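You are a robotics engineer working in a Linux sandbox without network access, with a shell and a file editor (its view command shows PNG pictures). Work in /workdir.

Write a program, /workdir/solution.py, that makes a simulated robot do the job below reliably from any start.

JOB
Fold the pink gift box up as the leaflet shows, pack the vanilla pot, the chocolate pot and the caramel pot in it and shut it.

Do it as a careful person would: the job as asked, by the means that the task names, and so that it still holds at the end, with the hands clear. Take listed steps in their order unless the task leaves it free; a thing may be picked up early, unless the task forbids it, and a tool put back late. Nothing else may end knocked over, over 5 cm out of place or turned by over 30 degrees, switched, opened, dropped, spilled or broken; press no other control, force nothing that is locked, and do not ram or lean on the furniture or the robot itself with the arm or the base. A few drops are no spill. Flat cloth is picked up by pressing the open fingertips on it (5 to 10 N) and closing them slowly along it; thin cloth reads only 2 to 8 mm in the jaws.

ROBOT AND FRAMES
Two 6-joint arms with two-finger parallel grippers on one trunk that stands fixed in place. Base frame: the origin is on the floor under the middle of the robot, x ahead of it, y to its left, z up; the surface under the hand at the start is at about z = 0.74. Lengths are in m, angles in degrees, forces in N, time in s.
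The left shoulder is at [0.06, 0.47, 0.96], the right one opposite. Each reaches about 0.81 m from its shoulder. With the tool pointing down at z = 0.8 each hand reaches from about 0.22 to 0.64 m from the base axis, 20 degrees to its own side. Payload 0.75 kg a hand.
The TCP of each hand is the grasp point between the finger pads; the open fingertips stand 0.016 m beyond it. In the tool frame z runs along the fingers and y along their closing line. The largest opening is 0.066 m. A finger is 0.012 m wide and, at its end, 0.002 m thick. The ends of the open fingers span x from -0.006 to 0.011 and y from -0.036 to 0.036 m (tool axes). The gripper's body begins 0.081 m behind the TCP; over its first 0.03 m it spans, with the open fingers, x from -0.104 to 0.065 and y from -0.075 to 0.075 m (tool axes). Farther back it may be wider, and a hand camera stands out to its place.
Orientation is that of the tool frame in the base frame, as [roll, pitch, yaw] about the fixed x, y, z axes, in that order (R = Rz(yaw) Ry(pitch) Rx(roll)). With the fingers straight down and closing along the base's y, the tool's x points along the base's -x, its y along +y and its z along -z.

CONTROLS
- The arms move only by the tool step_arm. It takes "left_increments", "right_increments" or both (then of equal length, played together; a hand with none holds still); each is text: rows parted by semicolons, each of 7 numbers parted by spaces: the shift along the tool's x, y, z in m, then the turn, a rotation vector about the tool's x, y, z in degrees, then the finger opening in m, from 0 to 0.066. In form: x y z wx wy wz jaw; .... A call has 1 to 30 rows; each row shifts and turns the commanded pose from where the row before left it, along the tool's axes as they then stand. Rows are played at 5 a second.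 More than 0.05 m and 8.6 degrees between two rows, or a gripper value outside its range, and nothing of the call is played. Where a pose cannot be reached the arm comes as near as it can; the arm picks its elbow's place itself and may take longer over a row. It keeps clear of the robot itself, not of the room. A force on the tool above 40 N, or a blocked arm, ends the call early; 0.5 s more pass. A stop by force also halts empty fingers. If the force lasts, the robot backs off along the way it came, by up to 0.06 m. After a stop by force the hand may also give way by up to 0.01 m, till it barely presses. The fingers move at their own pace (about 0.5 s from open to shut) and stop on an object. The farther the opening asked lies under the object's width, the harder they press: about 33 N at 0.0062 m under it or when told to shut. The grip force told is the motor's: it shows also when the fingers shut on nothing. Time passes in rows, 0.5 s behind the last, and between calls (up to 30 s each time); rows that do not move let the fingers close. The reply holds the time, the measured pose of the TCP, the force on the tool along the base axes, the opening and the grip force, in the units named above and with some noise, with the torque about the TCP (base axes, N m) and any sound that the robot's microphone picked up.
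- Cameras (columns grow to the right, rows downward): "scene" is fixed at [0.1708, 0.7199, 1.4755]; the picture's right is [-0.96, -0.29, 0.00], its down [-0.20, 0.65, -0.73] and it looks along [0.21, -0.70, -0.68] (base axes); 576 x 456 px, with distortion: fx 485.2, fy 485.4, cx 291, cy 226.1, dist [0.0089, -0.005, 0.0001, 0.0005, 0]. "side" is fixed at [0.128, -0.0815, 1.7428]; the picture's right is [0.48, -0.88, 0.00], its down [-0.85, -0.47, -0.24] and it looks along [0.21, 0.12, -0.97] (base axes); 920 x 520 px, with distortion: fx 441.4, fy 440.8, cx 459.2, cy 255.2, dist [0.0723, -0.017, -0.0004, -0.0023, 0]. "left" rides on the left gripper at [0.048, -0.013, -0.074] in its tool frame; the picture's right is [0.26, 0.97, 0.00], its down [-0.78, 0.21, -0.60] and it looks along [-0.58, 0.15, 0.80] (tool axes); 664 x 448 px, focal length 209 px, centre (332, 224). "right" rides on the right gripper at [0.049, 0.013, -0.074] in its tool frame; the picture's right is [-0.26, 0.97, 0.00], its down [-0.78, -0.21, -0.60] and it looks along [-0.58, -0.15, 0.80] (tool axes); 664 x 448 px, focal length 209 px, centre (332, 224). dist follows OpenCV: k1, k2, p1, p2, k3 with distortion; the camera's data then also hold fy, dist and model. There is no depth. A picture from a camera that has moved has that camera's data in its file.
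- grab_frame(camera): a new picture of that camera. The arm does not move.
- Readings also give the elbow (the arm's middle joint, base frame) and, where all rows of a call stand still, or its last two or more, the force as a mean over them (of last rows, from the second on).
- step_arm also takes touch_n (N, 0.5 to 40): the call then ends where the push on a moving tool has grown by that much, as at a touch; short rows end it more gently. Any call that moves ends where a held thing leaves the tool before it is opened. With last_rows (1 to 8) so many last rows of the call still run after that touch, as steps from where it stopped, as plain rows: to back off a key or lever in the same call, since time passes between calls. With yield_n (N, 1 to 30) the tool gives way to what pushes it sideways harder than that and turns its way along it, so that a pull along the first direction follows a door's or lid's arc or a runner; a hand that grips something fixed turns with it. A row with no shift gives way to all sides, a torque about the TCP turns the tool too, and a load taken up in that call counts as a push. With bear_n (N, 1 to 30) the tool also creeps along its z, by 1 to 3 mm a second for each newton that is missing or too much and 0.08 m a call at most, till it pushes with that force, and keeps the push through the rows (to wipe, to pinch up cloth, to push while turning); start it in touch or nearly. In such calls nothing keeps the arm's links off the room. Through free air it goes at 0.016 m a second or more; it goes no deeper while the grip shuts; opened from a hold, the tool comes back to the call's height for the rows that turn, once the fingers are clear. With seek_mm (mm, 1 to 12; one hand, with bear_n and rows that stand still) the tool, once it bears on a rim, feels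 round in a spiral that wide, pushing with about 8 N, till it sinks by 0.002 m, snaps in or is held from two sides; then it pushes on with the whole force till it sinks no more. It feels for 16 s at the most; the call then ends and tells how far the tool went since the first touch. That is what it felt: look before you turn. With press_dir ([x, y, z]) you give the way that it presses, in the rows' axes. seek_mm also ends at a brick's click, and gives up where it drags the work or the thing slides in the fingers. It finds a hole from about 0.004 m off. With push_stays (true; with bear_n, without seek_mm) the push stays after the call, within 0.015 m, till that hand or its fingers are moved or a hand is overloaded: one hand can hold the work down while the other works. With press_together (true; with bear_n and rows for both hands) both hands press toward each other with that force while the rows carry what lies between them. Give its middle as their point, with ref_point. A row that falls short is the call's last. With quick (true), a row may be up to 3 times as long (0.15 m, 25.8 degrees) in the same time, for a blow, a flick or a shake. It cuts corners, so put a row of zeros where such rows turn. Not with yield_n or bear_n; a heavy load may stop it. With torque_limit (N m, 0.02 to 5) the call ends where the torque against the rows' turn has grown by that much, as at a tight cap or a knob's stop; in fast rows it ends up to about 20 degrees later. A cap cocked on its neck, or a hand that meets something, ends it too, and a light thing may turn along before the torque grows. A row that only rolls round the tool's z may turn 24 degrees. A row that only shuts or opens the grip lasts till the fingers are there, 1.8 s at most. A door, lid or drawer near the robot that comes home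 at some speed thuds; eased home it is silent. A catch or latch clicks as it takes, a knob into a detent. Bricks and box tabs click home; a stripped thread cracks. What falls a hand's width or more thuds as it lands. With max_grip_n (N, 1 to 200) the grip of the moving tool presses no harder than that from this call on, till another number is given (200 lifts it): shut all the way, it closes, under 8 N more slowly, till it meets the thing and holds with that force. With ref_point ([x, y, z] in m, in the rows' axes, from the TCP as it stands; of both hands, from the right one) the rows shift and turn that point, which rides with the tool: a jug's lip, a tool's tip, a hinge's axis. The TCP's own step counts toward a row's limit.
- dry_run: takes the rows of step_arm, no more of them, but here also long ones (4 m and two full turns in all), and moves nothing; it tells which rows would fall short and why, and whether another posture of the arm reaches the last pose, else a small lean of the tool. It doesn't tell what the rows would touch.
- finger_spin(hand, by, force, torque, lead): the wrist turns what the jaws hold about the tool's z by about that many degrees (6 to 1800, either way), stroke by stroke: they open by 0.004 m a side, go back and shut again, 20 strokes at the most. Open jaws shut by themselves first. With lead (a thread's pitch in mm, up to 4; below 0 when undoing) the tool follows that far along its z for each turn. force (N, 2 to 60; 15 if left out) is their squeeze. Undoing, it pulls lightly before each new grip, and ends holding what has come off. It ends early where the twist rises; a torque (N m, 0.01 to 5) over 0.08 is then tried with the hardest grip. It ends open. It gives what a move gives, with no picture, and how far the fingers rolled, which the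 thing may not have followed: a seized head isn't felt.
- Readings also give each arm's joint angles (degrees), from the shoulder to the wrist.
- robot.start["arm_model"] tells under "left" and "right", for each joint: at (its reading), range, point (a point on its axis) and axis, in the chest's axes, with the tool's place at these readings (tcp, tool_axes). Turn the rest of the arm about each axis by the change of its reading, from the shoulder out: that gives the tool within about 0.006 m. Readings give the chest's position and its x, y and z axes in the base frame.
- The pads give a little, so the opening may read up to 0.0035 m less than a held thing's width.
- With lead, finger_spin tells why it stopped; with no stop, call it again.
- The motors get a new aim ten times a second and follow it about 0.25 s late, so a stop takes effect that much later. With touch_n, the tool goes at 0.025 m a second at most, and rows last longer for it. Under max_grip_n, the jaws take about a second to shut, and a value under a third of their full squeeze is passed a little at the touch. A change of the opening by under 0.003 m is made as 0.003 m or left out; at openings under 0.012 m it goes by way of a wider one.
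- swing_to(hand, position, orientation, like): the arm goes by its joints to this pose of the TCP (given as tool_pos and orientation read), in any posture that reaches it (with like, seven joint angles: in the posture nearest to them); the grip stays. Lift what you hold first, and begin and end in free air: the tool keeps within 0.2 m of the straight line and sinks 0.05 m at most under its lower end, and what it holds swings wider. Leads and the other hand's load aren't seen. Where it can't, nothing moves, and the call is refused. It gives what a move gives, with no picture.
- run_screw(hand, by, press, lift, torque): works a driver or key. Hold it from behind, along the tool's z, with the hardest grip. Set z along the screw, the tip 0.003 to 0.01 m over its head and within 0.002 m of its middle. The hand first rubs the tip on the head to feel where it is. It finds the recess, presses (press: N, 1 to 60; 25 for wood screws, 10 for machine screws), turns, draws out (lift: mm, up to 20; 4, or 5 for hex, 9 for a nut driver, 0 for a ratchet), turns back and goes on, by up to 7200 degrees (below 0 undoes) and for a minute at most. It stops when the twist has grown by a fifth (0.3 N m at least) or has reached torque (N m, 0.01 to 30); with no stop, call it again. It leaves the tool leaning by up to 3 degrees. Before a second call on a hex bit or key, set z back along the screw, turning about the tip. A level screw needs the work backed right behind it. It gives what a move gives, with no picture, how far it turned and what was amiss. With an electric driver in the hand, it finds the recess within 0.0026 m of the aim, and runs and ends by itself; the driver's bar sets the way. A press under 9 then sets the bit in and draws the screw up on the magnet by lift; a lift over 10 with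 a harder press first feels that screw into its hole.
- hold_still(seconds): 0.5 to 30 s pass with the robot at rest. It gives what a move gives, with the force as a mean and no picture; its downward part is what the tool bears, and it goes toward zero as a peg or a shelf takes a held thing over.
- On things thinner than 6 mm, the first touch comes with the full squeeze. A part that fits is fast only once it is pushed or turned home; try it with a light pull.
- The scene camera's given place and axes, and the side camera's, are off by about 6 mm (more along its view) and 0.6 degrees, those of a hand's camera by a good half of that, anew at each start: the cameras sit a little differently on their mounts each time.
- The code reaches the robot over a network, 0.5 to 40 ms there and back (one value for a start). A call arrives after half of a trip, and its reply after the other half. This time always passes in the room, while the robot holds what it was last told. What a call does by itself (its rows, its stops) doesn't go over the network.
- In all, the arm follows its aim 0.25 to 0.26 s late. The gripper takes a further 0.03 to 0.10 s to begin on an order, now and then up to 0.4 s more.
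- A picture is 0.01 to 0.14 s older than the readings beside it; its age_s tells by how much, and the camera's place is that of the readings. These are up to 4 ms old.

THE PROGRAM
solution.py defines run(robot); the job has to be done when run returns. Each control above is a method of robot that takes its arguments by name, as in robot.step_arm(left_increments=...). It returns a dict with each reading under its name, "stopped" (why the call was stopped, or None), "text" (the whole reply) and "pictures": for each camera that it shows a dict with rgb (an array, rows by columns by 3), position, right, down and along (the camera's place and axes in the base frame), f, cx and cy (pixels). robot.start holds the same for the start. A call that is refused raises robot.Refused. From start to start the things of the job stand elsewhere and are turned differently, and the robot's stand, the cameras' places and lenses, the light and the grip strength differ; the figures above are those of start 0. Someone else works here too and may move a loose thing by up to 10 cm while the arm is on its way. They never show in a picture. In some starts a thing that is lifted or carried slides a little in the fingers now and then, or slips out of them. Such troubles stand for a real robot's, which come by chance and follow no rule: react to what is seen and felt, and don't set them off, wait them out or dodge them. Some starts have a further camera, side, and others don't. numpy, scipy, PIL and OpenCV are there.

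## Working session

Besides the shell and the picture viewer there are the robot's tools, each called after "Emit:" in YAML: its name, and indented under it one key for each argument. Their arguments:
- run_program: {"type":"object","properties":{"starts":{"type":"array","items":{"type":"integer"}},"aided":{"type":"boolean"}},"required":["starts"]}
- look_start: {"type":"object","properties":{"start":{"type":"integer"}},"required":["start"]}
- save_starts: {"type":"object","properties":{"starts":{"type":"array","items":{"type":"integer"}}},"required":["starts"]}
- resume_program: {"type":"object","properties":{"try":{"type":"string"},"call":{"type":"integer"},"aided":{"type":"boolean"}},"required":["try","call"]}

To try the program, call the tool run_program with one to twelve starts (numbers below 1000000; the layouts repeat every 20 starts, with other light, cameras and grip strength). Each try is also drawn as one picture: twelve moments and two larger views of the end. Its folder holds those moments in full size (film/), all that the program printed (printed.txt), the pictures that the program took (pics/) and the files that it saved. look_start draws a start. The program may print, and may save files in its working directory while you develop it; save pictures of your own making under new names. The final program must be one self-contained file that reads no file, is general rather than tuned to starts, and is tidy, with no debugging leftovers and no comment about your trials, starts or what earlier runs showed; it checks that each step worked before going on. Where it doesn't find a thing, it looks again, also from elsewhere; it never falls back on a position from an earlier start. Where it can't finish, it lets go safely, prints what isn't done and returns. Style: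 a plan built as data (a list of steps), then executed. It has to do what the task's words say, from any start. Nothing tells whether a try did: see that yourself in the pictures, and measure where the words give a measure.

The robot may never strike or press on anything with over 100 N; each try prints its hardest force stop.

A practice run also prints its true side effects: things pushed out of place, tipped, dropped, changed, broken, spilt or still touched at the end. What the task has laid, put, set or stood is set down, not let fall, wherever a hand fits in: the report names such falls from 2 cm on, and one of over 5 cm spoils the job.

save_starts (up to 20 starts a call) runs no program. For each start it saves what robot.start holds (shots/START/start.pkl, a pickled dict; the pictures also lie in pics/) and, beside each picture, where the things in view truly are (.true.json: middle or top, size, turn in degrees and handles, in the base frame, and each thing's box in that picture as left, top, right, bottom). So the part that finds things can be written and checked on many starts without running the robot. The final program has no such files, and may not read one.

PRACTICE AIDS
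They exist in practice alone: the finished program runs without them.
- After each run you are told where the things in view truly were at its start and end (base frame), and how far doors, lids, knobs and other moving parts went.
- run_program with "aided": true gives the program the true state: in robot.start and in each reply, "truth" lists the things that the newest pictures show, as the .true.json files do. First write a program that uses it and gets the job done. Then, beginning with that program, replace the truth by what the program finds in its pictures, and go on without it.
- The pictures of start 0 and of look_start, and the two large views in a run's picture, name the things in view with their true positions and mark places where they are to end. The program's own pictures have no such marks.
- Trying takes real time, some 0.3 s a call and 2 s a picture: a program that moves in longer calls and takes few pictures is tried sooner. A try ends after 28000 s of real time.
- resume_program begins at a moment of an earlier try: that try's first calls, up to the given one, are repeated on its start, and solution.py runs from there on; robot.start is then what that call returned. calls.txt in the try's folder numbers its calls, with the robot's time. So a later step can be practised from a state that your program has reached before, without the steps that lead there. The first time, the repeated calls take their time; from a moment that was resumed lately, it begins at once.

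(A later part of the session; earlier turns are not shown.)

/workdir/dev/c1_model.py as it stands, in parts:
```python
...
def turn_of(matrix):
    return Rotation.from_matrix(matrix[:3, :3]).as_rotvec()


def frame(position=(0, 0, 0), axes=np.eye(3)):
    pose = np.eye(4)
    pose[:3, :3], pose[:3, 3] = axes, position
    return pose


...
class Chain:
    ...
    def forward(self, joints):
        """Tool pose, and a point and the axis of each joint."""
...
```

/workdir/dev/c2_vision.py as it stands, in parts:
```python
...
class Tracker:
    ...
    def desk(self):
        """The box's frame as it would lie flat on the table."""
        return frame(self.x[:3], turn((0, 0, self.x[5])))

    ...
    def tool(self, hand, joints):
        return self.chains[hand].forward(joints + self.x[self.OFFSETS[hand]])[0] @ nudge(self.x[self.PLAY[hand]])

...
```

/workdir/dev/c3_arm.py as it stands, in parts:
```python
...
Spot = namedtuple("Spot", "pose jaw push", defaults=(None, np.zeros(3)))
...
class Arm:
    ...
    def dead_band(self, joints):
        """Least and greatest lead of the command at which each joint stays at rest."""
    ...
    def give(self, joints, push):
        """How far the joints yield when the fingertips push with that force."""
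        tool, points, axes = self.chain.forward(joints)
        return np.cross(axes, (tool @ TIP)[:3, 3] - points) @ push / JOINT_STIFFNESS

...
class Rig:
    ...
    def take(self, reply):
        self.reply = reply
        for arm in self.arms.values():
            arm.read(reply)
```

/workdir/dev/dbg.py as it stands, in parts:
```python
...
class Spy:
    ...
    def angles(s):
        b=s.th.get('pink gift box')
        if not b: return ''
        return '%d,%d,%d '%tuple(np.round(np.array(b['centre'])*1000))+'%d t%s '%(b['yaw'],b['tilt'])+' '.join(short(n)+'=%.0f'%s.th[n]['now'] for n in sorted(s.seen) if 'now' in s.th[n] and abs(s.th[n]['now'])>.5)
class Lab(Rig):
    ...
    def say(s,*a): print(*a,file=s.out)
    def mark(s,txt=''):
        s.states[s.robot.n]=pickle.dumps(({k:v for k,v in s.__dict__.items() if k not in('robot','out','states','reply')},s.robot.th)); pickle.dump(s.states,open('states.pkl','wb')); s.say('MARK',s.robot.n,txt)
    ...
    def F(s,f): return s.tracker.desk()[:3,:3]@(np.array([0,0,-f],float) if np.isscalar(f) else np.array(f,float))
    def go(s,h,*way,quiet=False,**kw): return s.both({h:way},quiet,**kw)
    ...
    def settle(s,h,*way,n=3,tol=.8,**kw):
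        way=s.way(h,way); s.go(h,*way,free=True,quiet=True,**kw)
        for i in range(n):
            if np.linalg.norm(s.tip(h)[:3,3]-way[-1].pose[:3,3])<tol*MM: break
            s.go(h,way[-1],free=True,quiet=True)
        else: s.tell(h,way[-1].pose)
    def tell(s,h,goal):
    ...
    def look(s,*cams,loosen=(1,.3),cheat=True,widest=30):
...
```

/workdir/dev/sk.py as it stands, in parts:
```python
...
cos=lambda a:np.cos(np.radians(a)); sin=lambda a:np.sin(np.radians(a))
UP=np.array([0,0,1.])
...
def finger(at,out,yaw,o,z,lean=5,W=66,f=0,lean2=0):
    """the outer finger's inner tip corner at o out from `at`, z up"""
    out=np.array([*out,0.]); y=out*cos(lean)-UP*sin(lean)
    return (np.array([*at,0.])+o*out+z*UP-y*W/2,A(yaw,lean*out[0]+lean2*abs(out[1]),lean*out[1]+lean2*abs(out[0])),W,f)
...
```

```bash
cd /workdir/dev && cat >> sk.py <<'EOF'
def stay(b,h,F,jaw=None,n=1,**kw):
    """command = measured + mid band + give(F)"""
    a=b.arms[h]; lo,hi=a.dead_band(a.joints); q=a.joints+(lo+hi)/2+a.give(a.joints,b.F(F))
    pose=a.chain.forward(q)[0]; st=inv(a.command)@pose; a.command=pose; a.aim=a.joints; a.push=np.zeros(3)
    if jaw is not None: a.jaw=jaw*MM
    rows=[" ".join("%.6f"%x for x in (*st[:3,3],*np.degrees(turn_of(st)),a.jaw))]+["0 0 0 0 0 0 %.4f"%a.jaw]*(n-1)
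    b.take(b.robot.step_arm(**{h+'_increments':'; '.join(rows)},**kw))
def corner(b,h,at,out,txt=''):
    out=np.array([*out,0.]); T=inv(b.tracker.desk())@b.tip(h); y=T[:3,1]*np.sign(T[:3,1]@out); a=b.arms[h]
    p=(T[:3,3]+y*a.width/2)/MM-[*at,0]
    b.say(b.robot.n,txt,'o %.1f z %.1f lean %.1f'%(p@out,p[2],-np.degrees(y[2])),'F %.0f,%.0f,%.0f'%tuple(b.tracker.desk()[:3,:3].T@a.force),'j%.1f/%.0f'%(a.width/MM,a.grip),'|',b.robot.angles())
    return p@out,p[2]
def pry2(b,h,at,out,yaw,ell,th,grip=2,lean=3.5,lean2=0,W=66,gap=3.5):
    o3=np.array([*out,0.]); S=lambda o,z,f=0:finger(at,out,yaw,o,z,lean,W,f,lean2); C=lambda t:corner(b,h,at,out,t)
    b.settle(h,S(ell+gap,50)); b.look(h,loosen=(2,1))
    b.settle(h,S(ell+gap,8))
    b.go(h,S(ell+gap,0),S(ell+gap,0,8),step=.004,quiet=True); C('press')
    for f in (0,-2,-4): stay(b,h,f); C('rest %d'%f)
    stay(b,h,0,jaw=20,n=4,max_grip_n=grip); o,z=C('close')
    stay(b,h,0,n=2); C('wait')
    T=b.tip(h); D=b.tracker.desk()
    for t0 in range(0,th,15):
        b.go(h,*[Spot(frame(D[:3,:3]@(o3*(cos(t)-1)+UP*sin(t))*ell*MM)@T,None,b.F(-2*o3)) for t in range(t0+3,t0+16,3)],quiet=True); C('arc')
    T=b.tip(h); b.go(h,Spot(T,.066),Spot(frame(D[:3,:3]@(o3*5+UP*10)*MM)@T),Spot(frame(D[:3,:3]@(o3*10+UP*70)*MM)@T),quiet=True); C('off')
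EOF
cat > ../solution.py <<'EOF'
import sys; sys.path.insert(0,'/workdir/dev')
from sk import *
def run(robot):
    b=Lab(robot,('018',12))
    pry2(b,L,(-121,51),(0,1),-90,54,45); b.mark()
    pry2(b,L,(-105.8,25),(-1,0),0,115.2,30); b.mark()
    pry2(b,L,(-50,-51),(0,-1),-90,55.8,45); b.mark()
EOF
```

```text
(no output)
```

Emit:
resume_program:
  try: "018_start6"
  call: 12
  aided: true

```text
start 6: the program ran to its end; ended at 85 s after 54 calls; force stops 0; side effects: gift box is still touched; picture: runs/019_start6/film.png
truly, at the start (base frame, m): pink gift box middle [0.35, 0.163, 0.741], turned -108.0 degrees; vanilla pot middle [0.341, -0.184, 0.771], turned -87.0 degrees; pink gift box inside top [0.354, 0.161, 0.742], turned -108.0 degrees; chocolate pot middle [0.428, -0.161, 0.771], turned -75.0 degrees; caramel pot middle [0.515, -0.138, 0.771], turned -63.0 degrees; pink gift box front wall middle [0.275, 0.187, 0.741], turned to 0.0 degrees (shut 90.0, open 0.0); pink gift box back wall middle [0.425, 0.138, 0.741], turned to -0.0 degrees (shut 90.0, open 0.0); pink gift box right outer wall middle [0.308, 0.035, 0.741], turned to -0.0 degrees (shut 90.0, open 0.0); pink gift box right front ear middle [0.237, 0.068, 0.741], turned to -0.0 degrees (shut 90.0, open 0.0); pink gift box right back ear middle [0.384, 0.019, 0.741], turned to 0.0 degrees (shut 90.0, open 0.0); pink gift box right wall top middle [0.299, 0.007, 0.741], turned to -0.0 degrees (shut 90.0, open 0.0); pot board middle [0.428, -0.161, 0.745], turned -75.0 degrees; pink gift box right inner wall middle [0.289, -0.022, 0.741], turned to -0.0 degrees (shut 90.0, open 0.0); pink gift box lid middle [0.499, 0.113, 0.741], turned to -0.0 degrees (shut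 90.0, open 0.0); pink gift box left outer wall middle [0.392, 0.29, 0.741], turned to -0.0 degrees (shut 90.0, open 0.0); pink gift box right lid wing middle [0.463, 0.001, 0.741], turned to 0.0 degrees (shut 90.0, open 0.0)
truly, at the end (base frame, m): pink gift box middle [0.351, 0.155, 0.741], turned -93.0 degrees; vanilla pot middle [0.341, -0.184, 0.771], turned -87.0 degrees; pink gift box inside top [0.355, 0.154, 0.742], turned -93.0 degrees; chocolate pot middle [0.428, -0.161, 0.771], turned -75.0 degrees; caramel pot middle [0.515, -0.138, 0.771], turned -63.0 degrees; pink gift box right outer wall middle [0.344, 0.021, 0.741], turned to 0.0 degrees (shut 90.0, open 0.0); pink gift box back wall middle [0.43, 0.151, 0.741], turned to 0.1 degrees (shut 90.0, open 0.0); pink gift box right back ear middle [0.421, 0.025, 0.741], turned to 0.0 degrees (shut 90.0, open 0.0); pink gift box front wall middle [0.272, 0.159, 0.741], turned to 0.1 degrees (shut 90.0, open 0.0); pink gift box right wall top middle [0.342, -0.009, 0.741], turned to -0.2 degrees (shut 90.0, open 0.0); pink gift box right front ear middle [0.267, 0.033, 0.741], turned to 0.0 degrees (shut 90.0, open 0.0); pink gift box right inner wall middle [0.341, -0.039, 0.741], turned to 0.2 degrees (shut 90.0, open 0.0); pink gift box left front ear middle [0.28, 0.284, 0.741], turned to 0.0 degrees (shut 90.0, open 0.0); pink gift box lid middle [0.507, 0.147, 0.741], turned to -0.1 degrees (shut 90.0, open 0.0); pink gift box right lid wing middle [0.503, 0.029, 0.741], turned to 0.0 degrees (shut 90.0, open 0.0); pink gift box left outer wall middle [0.357, 0.289, 0.741], turned to 0.4 degrees (shut 90.0, open 0.0)
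truly, parts that move: pink gift box front wall turns from 90 (shut) to 0 (open) degrees: 0 at the start, 0 to 0.1 on the way, 0.1 at the end; pink gift box back wall turns from 90 (shut) to 0 (open) degrees: -0 at the start, -0 to 0.1 on the way, 0.1 at the end; pink gift box right outer wall turns from 90 (shut) to 0 (open) degrees: -0 at the start, -0.1 to 0.1 on the way, 0 at the end; pink gift box right front ear turns from 90 (shut) to 0 (open) degrees: -0 at the start, -0 to -0 on the way, 0 at the end; pink gift box right back ear turns from 90 (shut) to 0 (open) degrees: 0 at the start, 0 to 0 on the way, 0 at the end; pink gift box right wall top turns from 90 (shut) to 0 (open) degrees: -0 at the start, -0.2 to -0 on the way, -0.2 at the end; pink gift box right inner wall turns from 90 (shut) to 0 (open) degrees: -0 at the start, -0 to 0.3 on the way, 0.2 at the end; pink gift box lid turns from 90 (shut) to 0 (open) degrees: -0 at the start, -0.1 to -0 on the way, -0.1 at the end
```

```bash
cd /workdir; cat $(ls -d runs/* | tail -1)/out.txt
```

```text
look 16 left 215/267 box 347.6,155.6,740.2 -92.2 -121.9,75.2,52.4 | 350,155,741 -92 t0 
20 press o 55.6 z -3.1 lean 3.9 F 1,1,11 j65.3/0 | 350,155,741 -92 t0 
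21 rest 0 o 56.3 z -2.2 lean 4.1 F -2,-3,-1 j66.0/0 | 350,155,741 -92 t0 
22 rest -2 o 57.5 z -1.1 lean 4.1 F -1,-3,-2 j66.0/0 | 350,155,741 -92 t0 
23 rest -4 o 58.2 z -0.1 lean 4.1 F -0,-2,-1 j66.0/0 | 350,155,741 -92 t0 
24 close o 48.2 z 1.7 lean 4.1 F 1,0,-0 j43.9/0 | 350,155,741 -92 t0 
25 wait o 40.8 z 2.4 lean 4.1 F -1,-1,-1 j28.9/0 | 350,155,741 -92 t0 
26 arc o 31.6 z 14.3 lean 5.1 F 3,7,-5 j19.7/0 | 350,155,741 -92 t0 
27 arc o 26.6 z 27.7 lean 5.0 F 2,7,-5 j19.7/0 | 350,155,741 -92 t0 
28 arc o 16.8 z 39.7 lean 5.0 F 4,7,-4 j19.7/0 | 350,155,741 -92 t0 
29 off o 49.6 z 106.2 lean 5.2 F 0,0,-4 j66.0/0 | 350,155,741 -92 t0 
MARK 29 
33 l -192,25,52 e 0.1,0.2,0.0 F 2,4,-1 j66.0/0 | 350,155,741 -92 t0 
look 34 left 93/95 box 347.3,157.2,740.1 -92.2 -190.0,25.5,51.9 | 350,155,741 -92 t0 
38 l -192,25,10 e -0.0,-0.3,0.9 F 2,5,-6 j66.0/0 | 350,155,741 -92 t0 
39 press o 119.5 z -2.0 lean 3.2 F 1,1,3 j66.0/0 | 350,155,741 -92 t0 
40 rest 0 o 120.2 z -2.2 lean 3.0 F -1,-2,-3 j66.0/0 | 350,155,741 -92 t0 
41 rest -2 o 120.0 z -2.2 lean 3.1 F 0,-0,-4 j66.0/0 | 350,155,741 -92 t0 
42 rest -4 o 119.7 z -1.7 lean 3.1 F -1,-1,-4 j66.0/0 | 350,155,741 -92 t0 
43 close o 110.3 z -0.4 lean 3.1 F -1,-1,-1 j47.9/0 | 350,155,741 -92 t0 
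44 wait o 103.1 z 1.0 lean 3.0 F 0,1,-2 j33.0/0 | 350,155,741 -92 t0 
45 arc o 90.7 z 32.1 lean 2.9 F -1,-0,-5 j21.1/0 | 350,155,741 -92 t0 
46 arc o 79.5 z 59.3 lean 2.7 F 0,1,-5 j21.1/0 | 350,155,741 -92 t0 
47 off o 115.3 z 127.1 lean 2.0 F 1,1,-5 j66.0/0 | 350,155,741 -92 t0 
MARK 47 
51 l -50,-77,52 e -0.3,-0.7,-0.4 F 1,1,-0 j66.0/0 | 350,155,741 -92 t0 
look 52 left 165/204 box 346.5,155.8,740.0 -92.1 -52.2,-77.3,51.7 | 350,155,741 -92 t0 
56 l -50,-77,10 e -2.5,-1.3,-1.1 F 1,1,-4 j66.0/0 | 350,155,741 -92 t0 
57 press o 59.9 z -1.8 lean 3.3 F 2,2,8 j66.0/0 | 350,155,741 -92 t0 
58 rest 0 o 59.5 z -1.1 lean 3.2 F -2,-3,-1 j66.0/0 | 350,155,741 -92 t0 
59 rest -2 o 59.3 z -1.1 lean 3.2 F 0,-1,-3 j66.0/0 | 350,155,741 -92 t0 
60 rest -4 o 58.3 z -0.3 lean 3.3 F -1,0,-4 j66.0/0 | 350,155,741 -92 t0 
61 close o 47.6 z 0.7 lean 3.3 F -2,-1,-3 j44.5/0 | 351,155,741 -93 t0 
62 wait o 39.9 z 1.3 lean 3.3 F -1,-0,-2 j29.6/0 | 351,155,741 -93 t0 
63 arc o 28.9 z 17.4 lean 3.6 F -1,-1,-6 j20.4/0 | 351,155,741 -93 t0 
64 arc o 23.5 z 31.5 lean 3.7 F -0,0,-5 j20.4/0 | 351,155,741 -93 t0 
65 arc o 15.5 z 43.0 lean 3.7 F 0,-1,-5 j20.4/0 | 351,155,741 -93 t0 
66 off o 49.0 z 110.4 lean 3.8 F -0,1,-5 j66.0/0 | 351,155,741 -93 t0 
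MARK 66 
```

```bash
cd /workdir/dev && cat >> sk.py <<'EOF'
def jaws(b,h,jaw,n=1,**kw):
    a=b.arms[h]; a.jaw=jaw*MM
    b.take(b.robot.step_arm(**{h+'_increments':'; '.join(["0 0 0 0 0 0 %.4f"%a.jaw]*n)},**kw))
def pry3(b,h,at,out,yaw,ell,th,P=6,grip=200,lean=2.5,lean2=0,W=66,gap=3.5,ws=(58,52,46)):
    o3=np.array([*out,0.]); S=lambda o,z,f=0:finger(at,out,yaw,o,z,lean,W,f,lean2); C=lambda t:corner(b,h,at,out,t)
    b.settle(h,S(ell+gap,50)); b.look(h,loosen=(2,1))
    b.settle(h,S(ell+gap,8))
    b.go(h,S(ell+gap,0),S(ell+gap,0,8),step=.004,quiet=True); o,z=C('press')
    b.go(h,S(ell+gap,z,P),quiet=True); C('P')
    for w in ws: jaws(b,h,w,max_grip_n=grip); C('close')
    a=b.arms[h]; T=b.tip(h); D=b.tracker.desk()
    k=(b.tracker.tool(h,a.aim)@TIP)[:3,3]-T[:3,3]; k[2]=0; T=frame(k)@T
    for t0 in range(0,th,15):
        b.go(h,*[Spot(frame(D[:3,:3]@(o3*(cos(t)-1)+UP*sin(t))*ell*MM)@T,None,b.F(-.1*o3)) for t in range(t0+3,t0+16,3)],quiet=True); C('arc')
    T=b.tip(h); b.go(h,Spot(T,.066),Spot(frame(D[:3,:3]@(o3*5+UP*10)*MM)@T),Spot(frame(D[:3,:3]@(o3*10+UP*70)*MM)@T),quiet=True); C('off')
EOF
sed -i 's/pry2/pry3/' ../solution.py
```

```text
(no output)
```

Emit:
resume_program:
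  try: "018_start6"
  call: 12
  aided: true

```text
start 6: the program ran to its end; ended at 79 s after 48 calls; force stops 0; side effects: gift box is still touched; picture: runs/020_start6/film.png
truly, at the start (base frame, m): pink gift box middle [0.35, 0.163, 0.741], turned -108.0 degrees; vanilla pot middle [0.341, -0.184, 0.771], turned -87.0 degrees; pink gift box inside top [0.354, 0.161, 0.742], turned -108.0 degrees; chocolate pot middle [0.428, -0.161, 0.771], turned -75.0 degrees; caramel pot middle [0.515, -0.138, 0.771], turned -63.0 degrees; pink gift box front wall middle [0.275, 0.187, 0.741], turned to 0.0 degrees (shut 90.0, open 0.0); pink gift box back wall middle [0.425, 0.138, 0.741], turned to -0.0 degrees (shut 90.0, open 0.0); pink gift box right outer wall middle [0.308, 0.035, 0.741], turned to -0.0 degrees (shut 90.0, open 0.0); pink gift box right front ear middle [0.237, 0.068, 0.741], turned to -0.0 degrees (shut 90.0, open 0.0); pink gift box right back ear middle [0.384, 0.019, 0.741], turned to 0.0 degrees (shut 90.0, open 0.0); pink gift box right wall top middle [0.299, 0.007, 0.741], turned to -0.0 degrees (shut 90.0, open 0.0); pot board middle [0.428, -0.161, 0.745], turned -75.0 degrees; pink gift box right inner wall middle [0.289, -0.022, 0.741], turned to -0.0 degrees (shut 90.0, open 0.0); pink gift box lid middle [0.499, 0.113, 0.741], turned to -0.0 degrees (shut 90.0, open 0.0); pink gift box left outer wall middle [0.392, 0.29, 0.741], turned to -0.0 degrees (shut 90.0, open 0.0); pink gift box right lid wing middle [0.463, 0.001, 0.741], turned to 0.0 degrees (shut 90.0, open 0.0)
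truly, at the end (base frame, m): pink gift box middle [0.348, 0.155, 0.741], turned -92.0 degrees; vanilla pot middle [0.341, -0.184, 0.771], turned -87.0 degrees; pink gift box inside top [0.352, 0.155, 0.742], turned -92.0 degrees; chocolate pot middle [0.428, -0.161, 0.771], turned -75.0 degrees; caramel pot middle [0.515, -0.138, 0.771], turned -63.0 degrees; pink gift box right outer wall middle [0.345, 0.021, 0.741], turned to 0.2 degrees (shut 90.0, open 0.0); pink gift box back wall middle [0.427, 0.153, 0.741], turned to 0.0 degrees (shut 90.0, open 0.0); pink gift box right back ear middle [0.422, 0.027, 0.741], turned to 0.1 degrees (shut 90.0, open 0.0); pink gift box front wall middle [0.27, 0.157, 0.741], turned to 0.3 degrees (shut 90.0, open 0.0); pink gift box right wall top middle [0.344, -0.01, 0.741], turned to -0.2 degrees (shut 90.0, open 0.0); pink gift box right front ear middle [0.268, 0.031, 0.741], turned to 0.1 degrees (shut 90.0, open 0.0); pink gift box right inner wall middle [0.343, -0.039, 0.741], turned to 0.2 degrees (shut 90.0, open 0.0); pink gift box left front ear middle [0.274, 0.282, 0.741], turned to 0.1 degrees (shut 90.0, open 0.0); pink gift box lid middle [0.505, 0.15, 0.741], turned to -0.1 degrees (shut 90.0, open 0.0); pink gift box right lid wing middle [0.503, 0.032, 0.741], turned to 0.0 degrees (shut 90.0, open 0.0); pink gift box left outer wall middle [0.352, 0.289, 0.741], turned to 0.5 degrees (shut 90.0, open 0.0)
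truly, parts that move: pink gift box front wall turns from 90 (shut) to 0 (open) degrees: 0 at the start, 0 to 0.3 on the way, 0.3 at the end; pink gift box back wall turns from 90 (shut) to 0 (open) degrees: -0 at the start, -0 to 0.1 on the way, 0 at the end; pink gift box right outer wall turns from 90 (shut) to 0 (open) degrees: -0 at the start, -0 to 0.2 on the way, 0.2 at the end; pink gift box right front ear turns from 90 (shut) to 0 (open) degrees: -0 at the start, -0 to 0.1 on the way, 0.1 at the end; pink gift box right back ear turns from 90 (shut) to 0 (open) degrees: 0 at the start, 0 to 0.1 on the way, 0.1 at the end; pink gift box right wall top turns from 90 (shut) to 0 (open) degrees: -0 at the start, -0.2 to -0 on the way, -0.2 at the end; pink gift box right inner wall turns from 90 (shut) to 0 (open) degrees: -0 at the start, -0 to 0.2 on the way, 0.2 at the end; pink gift box lid turns from 90 (shut) to 0 (open) degrees: -0 at the start, -0.1 to -0 on the way, -0.1 at the end
```

```bash
cd /workdir; cat $(ls -d runs/* | tail -1)/out.txt
```

```text
16 l -121,76,51 e 1.2,1.7,1.6 F -2,-5,0 j66.0/0 | 350,155,741 -92 t0 
look 17 left 225/273 box 347.5,155.6,740.2 -92.2 -120.3,77.0,54.0 | 350,155,741 -92 t0 
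21 l -121,76,9 e 0.8,1.6,0.4 F -2,-6,3 j66.0/0 | 350,155,741 -92 t0 
22 press o 56.0 z -3.3 lean 2.6 F -0,-1,11 j65.6/0 | 350,155,741 -92 t0 
23 P o 55.9 z -3.4 lean 2.6 F -4,-8,15 j64.9/0 | 350,155,741 -92 t0 
24 close o 54.9 z -3.4 lean 2.2 F -2,-3,13 j57.8/0 | 350,155,741 -92 t0 
25 close o 53.3 z -3.3 lean 2.2 F -2,-3,11 j53.7/5 | 350,155,741 -92 t0 
26 close o 50.9 z -3.2 lean 2.1 F -2,-3,12 j48.3/7 | 349,155,741 -92 t0 
27 arc o 42.6 z 7.6 lean 2.5 F 1,4,-5 j45.6/0 | 349,155,741 -92 t0 lbe=1
28 arc o 38.2 z 22.2 lean 2.4 F 2,7,-4 j45.6/0 | 349,155,741 -92 t0 lbe=1
29 arc o 29.4 z 33.8 lean 2.2 F 4,6,-4 j45.6/0 | 349,155,741 -92 t0 lbe=1
30 off o 47.7 z 100.8 lean 2.4 F 0,0,-4 j65.6/0 | 349,155,741 -92 t0 lbe=1
MARK 30 
look 33 left 89/90 box 346.4,157.2,740.1 -91.6 -189.8,28.5,51.8 | 349,155,741 -92 t0 lbe=1
37 press o 120.0 z -3.1 lean 2.1 F -0,1,7 j65.6/0 | 349,155,741 -92 t0 lbe=1
38 P o 120.0 z -3.2 lean 2.2 F -3,-5,15 j66.0/1 | 349,155,741 -92 t0 lbe=1
39 close o 119.2 z -3.2 lean 2.1 F -4,-6,16 j59.2/4 | 349,155,741 -92 t0 lbe=1
40 close o 116.8 z -3.3 lean 2.4 F -5,-4,18 j53.0/3 | 349,155,741 -92 t0 lbe=1
41 close o 114.3 z -3.2 lean 2.3 F -6,-7,15 j48.3/6 | 349,155,741 -92 t0 lbe=1 li=1 lt=-1
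42 arc o 110.2 z 25.4 lean 2.0 F -3,-0,-5 j46.6/1 | 349,155,741 -92 t0 lbe=1 li=8 lo=5 lt=9
43 arc o 94.5 z 53.1 lean 2.1 F -0,1,-6 j46.2/0 | 349,155,741 -92 t0 lbe=1
44 off o 117.8 z 121.2 lean 1.6 F -1,0,-3 j66.0/0 | 349,155,741 -92 t0 
MARK 44 
48 l -50,-77,51 e -1.1,-0.3,0.5 F 5,4,-5 j66.0/0 | 349,155,741 -92 t0 
look 49 left 163/201 box 345.6,155.9,740.0 -91.5 -52.8,-76.8,51.8 | 349,155,741 -92 t0 
52 press o 60.2 z -2.2 lean 2.2 F -1,-0,8 j65.6/0 | 349,155,741 -92 t0 
53 P o 60.1 z -2.2 lean 2.1 F -5,-1,15 j66.0/0 | 349,155,741 -92 t0 
54 close o 59.9 z -2.0 lean 1.9 F -5,-4,18 j58.8/3 | 349,155,741 -92 t0 
55 close o 59.9 z -2.0 lean 1.8 F -7,-7,25 j54.1/6 | 348,155,741 -92 t0 
56 close o 55.8 z -2.1 lean 1.9 F -8,-8,20 j47.6/5 | 348,155,741 -92 t0 
57 arc o 47.9 z 13.4 lean 1.9 F 0,1,-6 j45.9/0 | 348,155,741 -92 t0 
58 arc o 42.5 z 25.9 lean 1.9 F 0,-1,-5 j45.9/0 | 348,155,741 -92 t0 
59 arc o 33.8 z 38.0 lean 2.0 F 0,-1,-6 j45.9/0 | 348,155,741 -92 t0 
60 off o 56.0 z 105.6 lean 2.0 F -1,1,-5 j66.0/0 | 348,155,741 -92 t0 
MARK 60 
```

```bash
cd /workdir && cat > solution.py <<'EOF'
import sys; sys.path.insert(0,'/workdir/dev')
from sk import *
def run(robot):
    b=Lab(robot,('018',12)); h=L
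    at,out,yaw,ell=(-105.8,25),(-1,0),0,115.2
    S=lambda o,z,f=0:finger(at,out,yaw,o,z,2.5,66,f,0); C=lambda t:corner(b,h,at,out,t)
    tr=b.tracker
    def lk():
        b.look(h,loosen=(.3,.1)); b.say('   mount',tr.x[tr.MOUNT[h][:3]]/MM,np.degrees(tr.x[tr.MOUNT[h][3:]]),'off',np.degrees(tr.x[tr.OFFSETS[h]]),'play',tr.x[tr.PLAY[h][:3]]/MM,np.degrees(tr.x[tr.PLAY[h][3:]])); C('looked')
    b.settle(h,S(ell+4,50)); lk()
    b.settle(h,S(ell+4,8)); lk()
    b.go(h,S(ell+4,0),S(ell+4,0,8),step=.004,quiet=True); C('press')
    tr.PLAY_SPREAD=tr.PLAY_SPREAD*5; lk()
    jaws(b,h,50); C('close'); lk()
    jaws(b,h,40); C('close'); lk()
EOF
```

```text
(no output)
```

Emit:
resume_program:
  try: "018_start6"
  call: 12
  aided: true

```text
start 6: the program ran to its end; ended at 31 s after 14 calls; force stops 0; side effects: gift box is still touched; gift box left inner is still touched; picture: runs/021_start6/film.png
truly, at the start (base frame, m): pink gift box middle [0.35, 0.163, 0.741], turned -108.0 degrees; vanilla pot middle [0.341, -0.184, 0.771], turned -87.0 degrees; pink gift box inside top [0.354, 0.161, 0.742], turned -108.0 degrees; chocolate pot middle [0.428, -0.161, 0.771], turned -75.0 degrees; caramel pot middle [0.515, -0.138, 0.771], turned -63.0 degrees; pink gift box front wall middle [0.275, 0.187, 0.741], turned to 0.0 degrees (shut 90.0, open 0.0); pink gift box back wall middle [0.425, 0.138, 0.741], turned to -0.0 degrees (shut 90.0, open 0.0); pink gift box right outer wall middle [0.308, 0.035, 0.741], turned to -0.0 degrees (shut 90.0, open 0.0); pink gift box right front ear middle [0.237, 0.068, 0.741], turned to -0.0 degrees (shut 90.0, open 0.0); pink gift box right back ear middle [0.384, 0.019, 0.741], turned to 0.0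 degrees (shut 90.0, open 0.0); pink gift box right wall top middle [0.299, 0.007, 0.741], turned to -0.0 degrees (shut 90.0, open 0.0); pot board middle [0.428, -0.161, 0.745], turned -75.0 degrees; pink gift box right inner wall middle [0.289, -0.022, 0.741], turned to -0.0 degrees (shut 90.0, open 0.0); pink gift box lid middle [0.499, 0.113, 0.741], turned to -0.0 degrees (shut 90.0, open 0.0); pink gift box left outer wall middle [0.392, 0.29, 0.741], turned to -0.0 degrees (shut 90.0, open 0.0); pink gift box right lid wing middle [0.463, 0.001, 0.741], turned to 0.0 degrees (shut 90.0, open 0.0)
truly, at the end (base frame, m): pink gift box middle [0.35, 0.155, 0.741], turned -92.0 degrees; vanilla pot middle [0.341, -0.184, 0.771], turned -87.0 degrees; pink gift box inside top [0.354, 0.155, 0.742], turned -92.0 degrees; chocolate pot middle [0.428, -0.161, 0.771], turned -75.0 degrees; caramel pot middle [0.515, -0.138, 0.771], turned -63.0 degrees; pink gift box left inner wall middle [0.358, 0.348, 0.741], turned to 1.2 degrees (shut 90.0, open 0.0); pink gift box left wall top middle [0.356, 0.319, 0.741], turned to -0.8 degrees (shut 90.0, open 0.0); pink gift box left outer wall middle [0.355, 0.289, 0.741], turned to 0.0 degrees (shut 90.0, open 0.0); pink gift box right outer wall middle [0.344, 0.021, 0.741], turned to 0.0 degrees (shut 90.0, open 0.0); pink gift box left back ear middle [0.432, 0.277, 0.741], turned to 0.0 degrees (shut 90.0, open 0.0); pink gift box back wall middle [0.429, 0.151, 0.741], turned to 0.0 degrees (shut 90.0, open 0.0); pink gift box right back ear middle [0.422, 0.026, 0.741], turned to 0.0 degrees (shut 90.0, open 0.0); pink gift box front wall middle [0.271, 0.158, 0.741], turned to 0.1 degrees (shut 90.0, open 0.0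); pink gift box right wall top middle [0.343, -0.009, 0.741], turned to -0.2 degrees (shut 90.0, open 0.0); pink gift box right front ear middle [0.267, 0.032, 0.741], turned to 0.0 degrees (shut 90.0, open 0.0); pink gift box left front ear middle [0.278, 0.283, 0.741], turned to 0.0 degrees (shut 90.0, open 0.0)
truly, parts that move: pink gift box front wall turns from 90 (shut) to 0 (open) degrees: 0 at the start, 0 to 0.1 on the way, 0.1 at the end; pink gift box back wall turns from 90 (shut) to 0 (open) degrees: -0 at the start, -0 to -0 on the way, 0 at the end; pink gift box right outer wall turns from 90 (shut) to 0 (open) degrees: -0 at the start, -0 to 0.1 on the way, 0 at the end; pink gift box right front ear turns from 90 (shut) to 0 (open) degrees: -0 at the start, -0 to -0 on the way, 0 at the end; pink gift box right back ear turns from 90 (shut) to 0 (open) degrees: 0 at the start, 0 to 0 on the way, 0 at the end; pink gift box right wall top turns from 90 (shut) to 0 (open) degrees: -0 at the start, -0.2 to -0 on the way, -0.2 at the end; pink gift box right inner wall turns from 90 (shut) to 0 (open) degrees: -0 at the start, -0 to 0.2 on the way, 0.2 at the end; pink gift box lid turns from 90 (shut) to 0 (open) degrees: -0 at the start, -0 to -0 on the way, -0 at the end
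```

```bash
cd /workdir; d=$(ls -d runs/* | tail -1); cut -c1-200 $d/out.txt; ls $d
```

```text
look 15 left 81/81 box 347.2,156.1,740.2 -92.2 -191.7,24.1,51.5 | 350,155,741 -92 t0 
   mount [-1.9  0.4  1.5] [-0.2  0.1  0.3] off [ 0.3  0.6 -0.6 -2.4  2.1 -0.2] play [ 0.2 -0.3 -0.3] [ 0.  0. -0.]
15 looked o 118.8 z 49.9 lean 2.7 F 2,7,-4 j66.0/0 | 350,155,741 -92 t0 
19 l -192,25,9 e -0.6,-0.6,1.5 F 3,5,-4 j66.0/0 | 350,155,741 -92 t0 
look 20 left 63/70 box 346.9,156.3,740.1 -92.1 -192.6,25.3,11.2 | 350,155,741 -92 t0 
   mount [-1.9  0.4  1.5] [-0.1  0.1  0.3] off [ 0.3  0.6 -0.5 -2.4  2.  -0.2] play [-0.2 -0.2 -0.3] [ 0. -0.  0.]
20 looked o 119.8 z 9.7 lean 2.5 F 3,5,-4 j66.0/0 | 350,155,741 -92 t0 
21 press o 120.1 z -3.2 lean 2.4 F -0,0,8 j65.6/0 | 350,155,741 -92 t0 
look 22 left 66/67 box 346.8,156.4,740.1 -92.1 -193.1,22.0,0.5 | 350,155,741 -92 t0 
   mount [-1.9  0.4  1.4] [-0.1  0.1  0.3] off [ 0.3  0.5 -0.5 -2.4  2.  -0.2] play [ 0.2 -0.3 -2.5] [ 0.2  0.1 -0.2]
22 looked o 120.1 z -0.9 lean 2.5 F -0,0,8 j65.6/0 | 350,155,741 -92 t0 
23 close o 114.8 z -0.6 lean 2.4 F -2,2,7 j51.0/4 | 350,155,741 -92 t0 
look 24 left 36/37 box 346.8,156.4,740.1 -92.1 -195.9,23.4,-1.0 | 350,155,741 -92 t0 
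   mount [-1.9  0.4  1.4] [-0.1  0.1  0.3] off [ 0.3  0.5 -0.5 -2.4  2.  -0.2] play [-0.8  0.4 -1.1] [ 0.1 -0.   0.1]
24 looked o 115.6 z -2.1 lean 2.3 F -2,2,7 j51.0/4 | 350,155,741 -92 t0 
25 close o 115.5 z -2.0 lean 2.1 F -4,-0,9 j43.9/10 | 350,155,741 -92 t0 li=1 lt=-1
look 26 left 24/24 box 346.7,156.4,740.1 -92.1 -199.2,23.7,-1.5 | 350,155,741 -92 t0 li=1 lt=-1
   mount [-1.9  0.4  1.4] [-0.1  0.1  0.3] off [ 0.3  0.5 -0.5 -2.4  2.  -0.2] play [-0.8  0.2 -0.7] [0.  0.  0.1]
26 looked o 115.3 z -2.3 lean 2.1 F -4,-0,9 j43.9/10 | 350,155,741 -92 t0 li=1 lt=-1
calls.txt
film
film.png
out.txt
ov_015_left.png
ov_020_left.png
ov_022_left.png
ov_024_left.png
ov_026_left.png
pics
printed.txt
solution.py
```

```bash
cd /workdir/dev && cat >> sk.py <<'EOF'
def pry4(b,h,at,out,yaw,ell,th,P=6,grip=6,lean=5,lean2=0,W=66,gap=3.5,Wc=26):
    o3=np.array([*out,0.]); S=lambda o,z,f=0:finger(at,out,yaw,o,z,lean,W,f,lean2); C=lambda t:corner(b,h,at,out,t)
    b.settle(h,S(ell+gap,50)); b.look(h,loosen=(2,1))
    b.settle(h,S(ell+gap,8))
    b.go(h,S(ell+gap,0),S(ell+gap,0,P),step=.004,quiet=True); o,z=C('press')
    jaws(b,h,Wc,n=8,max_grip_n=grip); C('close')
    jaws(b,h,Wc,n=3); C('close')
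    a=b.arms[h]; D=b.tracker.desk(); T=b.tracker.tool(h,a.aim)@TIP
    for t0 in range(0,th,15):
        b.go(h,*[Spot(frame(D[:3,:3]@(o3*(cos(t)-1)+UP*sin(t))*ell*MM)@T,None,b.F(-.1*o3)) for t in range(t0+3,t0+16,3)],quiet=True); C('arc')
    T=b.tip(h); b.go(h,Spot(T,.066),Spot(frame(D[:3,:3]@(o3*5+UP*10)*MM)@T),Spot(frame(D[:3,:3]@(o3*10+UP*70)*MM)@T),quiet=True,max_grip_n=200); C('off')
EOF
cat > ../solution.py <<'EOF'
import sys; sys.path.insert(0,'/workdir/dev')
from sk import *
def run(robot):
    b=Lab(robot,('018',12))
    pry4(b,L,(-121,51),(0,1),-90,54,45); b.mark()
    pry4(b,L,(-105.8,25),(-1,0),0,115.2,30); b.mark()
    pry4(b,L,(-50,-51),(0,-1),-90,55.8,45); b.mark()
EOF
```

```text
(no output)
```

Emit:
resume_program:
  try: "018_start6"
  call: 12
  aided: true

```text
start 6: the program ran to its end; ended at 92 s after 45 calls; force stops 1, the hardest at 40 N; side effects: gift box is still touched; picture: runs/022_start6/film.png
truly, at the start (base frame, m): pink gift box middle [0.35, 0.163, 0.741], turned -108.0 degrees; vanilla pot middle [0.341, -0.184, 0.771], turned -87.0 degrees; pink gift box inside top [0.354, 0.161, 0.742], turned -108.0 degrees; chocolate pot middle [0.428, -0.161, 0.771], turned -75.0 degrees; caramel pot middle [0.515, -0.138, 0.771], turned -63.0 degrees; pink gift box front wall middle [0.275, 0.187, 0.741], turned to 0.0 degrees (shut 90.0, open 0.0); pink gift box back wall middle [0.425, 0.138, 0.741], turned to -0.0 degrees (shut 90.0, open 0.0); pink gift box right outer wall middle [0.308, 0.035, 0.741], turned to -0.0 degrees (shut 90.0, open 0.0); pink gift box right front ear middle [0.237, 0.068, 0.741], turned to -0.0 degrees (shut 90.0, open 0.0); pink gift box right back ear middle [0.384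, 0.019, 0.741], turned to 0.0 degrees (shut 90.0, open 0.0); pink gift box right wall top middle [0.299, 0.007, 0.741], turned to -0.0 degrees (shut 90.0, open 0.0); pot board middle [0.428, -0.161, 0.745], turned -75.0 degrees; pink gift box right inner wall middle [0.289, -0.022, 0.741], turned to -0.0 degrees (shut 90.0, open 0.0); pink gift box lid middle [0.499, 0.113, 0.741], turned to -0.0 degrees (shut 90.0, open 0.0); pink gift box left outer wall middle [0.392, 0.29, 0.741], turned to -0.0 degrees (shut 90.0, open 0.0); pink gift box right lid wing middle [0.463, 0.001, 0.741], turned to 0.0 degrees (shut 90.0, open 0.0)
truly, at the end (base frame, m): pink gift box middle [0.35, 0.154, 0.741], turned -90.0 degrees; vanilla pot middle [0.341, -0.184, 0.771], turned -87.0 degrees; pink gift box inside top [0.354, 0.154, 0.742], turned -90.0 degrees; chocolate pot middle [0.428, -0.161, 0.771], turned -75.0 degrees; caramel pot middle [0.515, -0.138, 0.771], turned -63.0 degrees; pink gift box right outer wall middle [0.349, 0.02, 0.741], turned to 0.0 degrees (shut 90.0, open 0.0); pink gift box back wall middle [0.429, 0.154, 0.741], turned to 0.0 degrees (shut 90.0, open 0.0); pink gift box right back ear middle [0.427, 0.029, 0.741], turned to 0.1 degrees (shut 90.0, open 0.0); pink gift box front wall middle [0.271, 0.154, 0.741], turned to -0.0 degrees (shut 90.0, open 0.0); pink gift box right wall top middle [0.349, -0.01, 0.741], turned to -0.2 degrees (shut 90.0, open 0.0); pink gift box right front ear middle [0.272, 0.029, 0.741], turned to 0.0 degrees (shut 90.0, open 0.0); pink gift box right inner wall middle [0.349, -0.04, 0.741], turned to 0.2 degrees (shut 90.0, open 0.0); pink gift box left front ear middle [0.273, 0.28, 0.741], turned to 0.0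 degrees (shut 90.0, open 0.0); pink gift box lid middle [0.507, 0.154, 0.741], turned to -0.0 degrees (shut 90.0, open 0.0); pink gift box right lid wing middle [0.508, 0.036, 0.741], turned to 0.1 degrees (shut 90.0, open 0.0); pink gift box left outer wall middle [0.35, 0.288, 0.741], turned to 0.4 degrees (shut 90.0, open 0.0)
truly, parts that move: pink gift box front wall turns from 90 (shut) to 0 (open) degrees: 0 at the start, 0 to 0.3 on the way, -0 at the end; pink gift box back wall turns from 90 (shut) to 0 (open) degrees: -0 at the start, -0 to 0.1 on the way, 0 at the end; pink gift box right outer wall turns from 90 (shut) to 0 (open) degrees: -0 at the start, -0 to 0.2 on the way, 0 at the end; pink gift box right front ear turns from 90 (shut) to 0 (open) degrees: -0 at the start, -0 to -0 on the way, 0 at the end; pink gift box right back ear turns from 90 (shut) to 0 (open) degrees: 0 at the start, 0 to 0.1 on the way, 0.1 at the end; pink gift box right wall top turns from 90 (shut) to 0 (open) degrees: -0 at the start, -0.2 to -0 on the way, -0.2 at the end; pink gift box right inner wall turns from 90 (shut) to 0 (open) degrees: -0 at the start, -0 to 0.2 on the way, 0.2 at the end; pink gift box lid turns from 90 (shut) to 0 (open) degrees: -0 at the start, -0.1 to -0 on the way, -0 at the end
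```

```bash
cd /workdir; cat $(ls -d runs/* | tail -1)/out.txt
```

```text
16 l -121,76,53 e 0.1,-0.8,-0.7 F 3,4,-2 j66.0/0 | 350,155,741 -92 t0 
look 17 left 218/266 box 347.3,155.7,740.2 -92.2 -121.3,74.8,53.1 | 350,155,741 -92 t0 
21 l -121,76,11 e 0.3,1.4,0.1 F 1,1,3 j66.0/0 | 350,155,741 -92 t0 
22 press o 56.1 z -3.3 lean 5.1 F -1,-2,10 j65.3/0 | 350,155,741 -92 t0 
23 close o 40.3 z -3.2 lean 4.7 F -1,3,6 j26.5/2 | 344,155,741 -89 t0 
24 close o 40.1 z -3.2 lean 4.7 F -2,3,4 j26.2/2 | 344,155,741 -89 t0 
25 arc o 34.5 z 12.9 lean 5.1 F 3,6,-5 j25.5/0 | 344,155,741 -89 t0 lbe=1
26 arc o 28.4 z 26.1 lean 5.1 F 3,8,-4 j25.5/0 | 344,155,741 -89 t0 lbe=1
27 arc o 20.1 z 37.1 lean 5.1 F 3,6,-5 j25.5/0 | 344,155,741 -89 t0 lbe=1
28 off o 48.0 z 103.4 lean 5.0 F -1,0,-5 j65.6/0 | 344,155,741 -89 t0 lbe=1
MARK 28 
look 32 left 94/115 box 342.4,156.1,740.2 -88.5 -188.6,43.7,52.5 | 344,155,741 -89 t0 lbe=1
36 press o 119.4 z -2.6 lean 4.8 F 1,1,1 j65.6/0 | 344,155,741 -89 t0 lbe=1
37 close o 114.4 z -3.2 lean 4.3 F -9,-0,7 j31.3/4 | 344,155,741 -89 t0 lbe=1
38 close o 114.5 z -3.2 lean 4.3 F -9,-2,6 j31.3/4 | 344,155,741 -89 t0 lbe=1
39 arc o 95.2 z 33.1 lean 4.9 F 0,0,-6 j25.2/0 | 345,154,741 -89 t0 lbe=1 lo=1
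40 arc o 84.9 z 59.6 lean 4.6 F -0,-0,-6 j25.2/0 | 345,154,741 -89 t0 lbe=1 lo=1
41 off o 120.9 z 126.3 lean 4.2 F 0,-0,-4 j65.6/0 | 345,154,741 -89 t0 lo=1
MARK 41 
45 l -50,-77,53 e -1.9,-1.1,-2.1 F 1,1,2 j65.6/0 | 345,154,741 -89 t0 lo=1
look 46 left 169/215 box 342.2,154.5,740.1 -89.2 -52.8,-78.9,51.0 | 345,154,741 -89 t0 lo=1
50 l -50,-77,11 e -0.5,-0.2,-0.1 F -1,0,-1 j65.6/0 | 345,154,741 -89 t0 lo=1
51 press o 60.4 z -1.8 lean 4.7 F -2,-2,6 j65.6/0 | 345,154,741 -89 t0 lo=1
52 close o 51.9 z -1.4 lean 4.3 F 2,0,0 j30.6/0 | 348,154,741 -90 t0 
53 close o 50.4 z -1.5 lean 4.2 F 3,1,0 j27.5/0 | 350,154,741 -90 t0 
54 arc o 43.8 z 20.9 lean 5.1 F 0,-0,-5 j27.5/0 | 350,154,741 -90 t0 
55 arc o 39.2 z 33.5 lean 5.1 F -0,0,-5 j27.5/0 | 350,154,741 -90 t0 
56 arc o 31.2 z 43.8 lean 5.1 F -0,-0,-5 j27.5/0 | 350,154,741 -90 t0 
57 off o 67.3 z 114.3 lean 4.7 F -1,1,-5 j65.6/0 | 350,154,741 -90 t0 
MARK 57 
```

```bash
cd /workdir; d=$(ls -d runs/* | tail -1); cut -c1-170 $d/calls.txt | sed -n '10,60p' | grep -n -i -E "stop|force" | head; sed -n '20,26p' $d/calls.txt | cut -c1-200; cat $d/printed.txt | head
```

```text
20 30.2 s step_arm
21 30.9 s step_arm
22 32.5 s step_arm
23 37.6 s step_arm
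24 38.7 s step_arm
25 40.5 s step_arm
26 42.0 s step_arm
```

View /workdir/runs/022_start6/film.png

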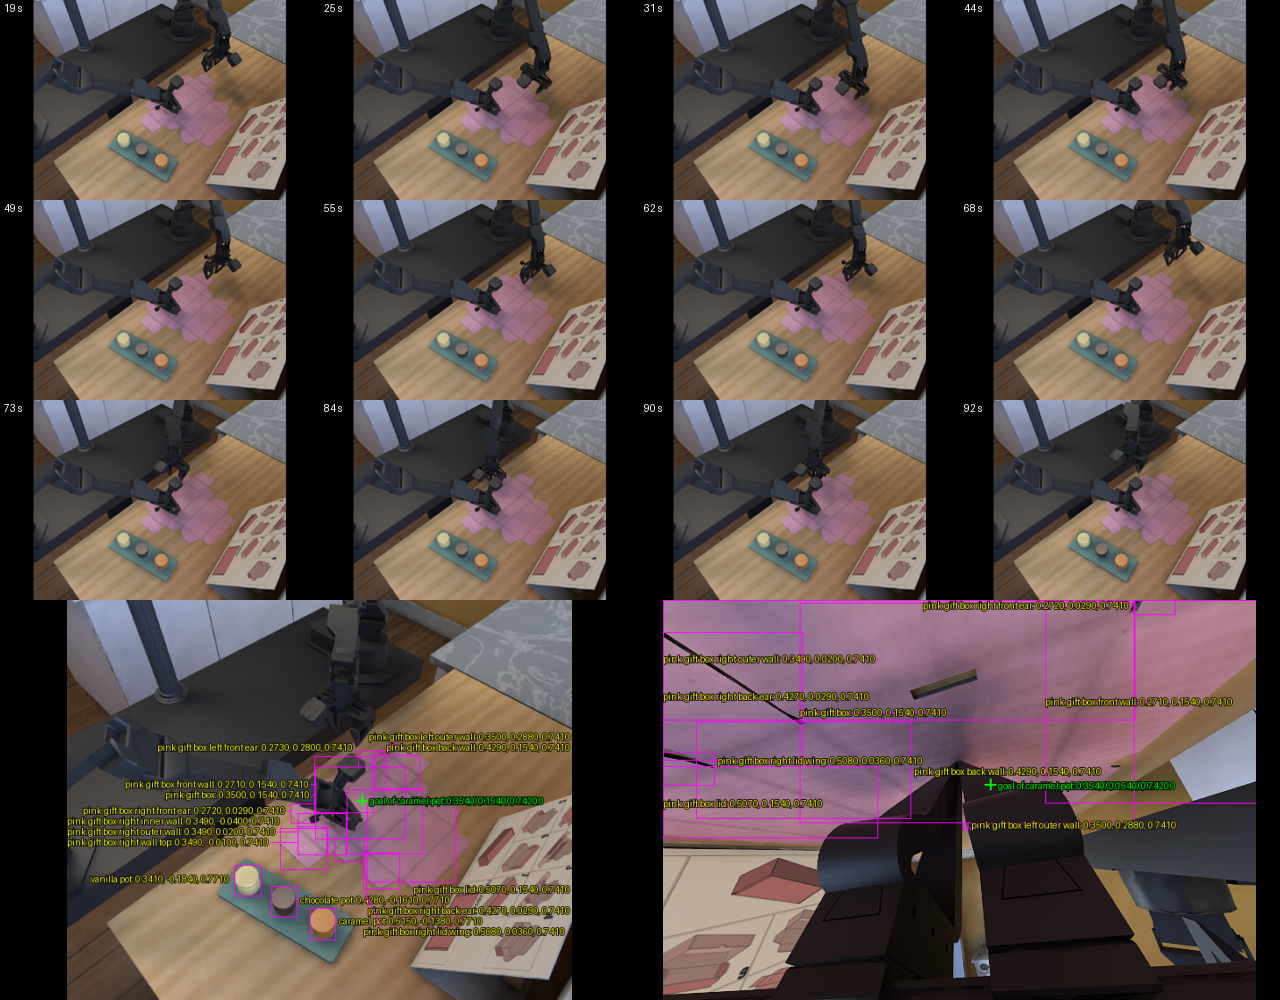

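```bash
cd /workdir && cat > solution.py <<'EOF'
import sys; sys.path.insert(0,'/workdir/dev')
from sk import *
def run(robot):
    b=Lab(robot,('018',12)); h=L
    at,out,yaw,ell=(-105.8,25),(-1,0),0,115.2; o3=np.array([*out,0.])
    C=lambda t:corner(b,h,at,out,t)
    for lean,grip,P in [(5,1,4),(5,2,4),(5,3,4),(15,2,4),(25,2,4),(35,3,6)]:
        b.say('---',lean,grip,P)
        S=lambda o,z,f=0:finger(at,out,yaw,o,z,lean,66,f,0)
        b.settle(h,S(ell+3,40),n=1,max_grip_n=200); b.look(h,loosen=(1,.5))
        b.settle(h,S(ell+3,8),n=1)
        b.go(h,S(ell+3,0),S(ell+3,-1,P),step=.004,quiet=True); C('press')
        jaws(b,h,20,n=8,max_grip_n=grip); C('close'); 
        jaws(b,h,20,n=8); C('close')
        a=b.arms[h]; D=b.tracker.desk(); T=b.tracker.tool(h,a.aim)@TIP
        for ts in ((1,2,3,4),(6,8,10,12,14)):
            b.go(h,*[Spot(frame(D[:3,:3]@(o3*(cos(t)-1)+UP*sin(t))*ell*MM)@T,None,b.F(-.1*o3)) for t in ts],quiet=True); C('arc')
        b.go(h,S(ell+25,35),quiet=True,max_grip_n=200)
EOF
cat > /workdir/dev/last.sh <<'EOF'
#!/bin/bash
cd /workdir; d=$(ls -d runs/* | tail -1); grep -v -E "^look|^MARK" $d/out.txt | grep -v -E "^[0-9]+ [lr] .* e .*QUIET" | cut -c1-${1:-150}; head -20 $d/printed.txt
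EOF
chmod +x /workdir/dev/last.sh
sed -i "s/        else: s.tell(h,way\[-1\].pose)/        else: pass/" /workdir/dev/dbg.py
```

```text
(no output)
```

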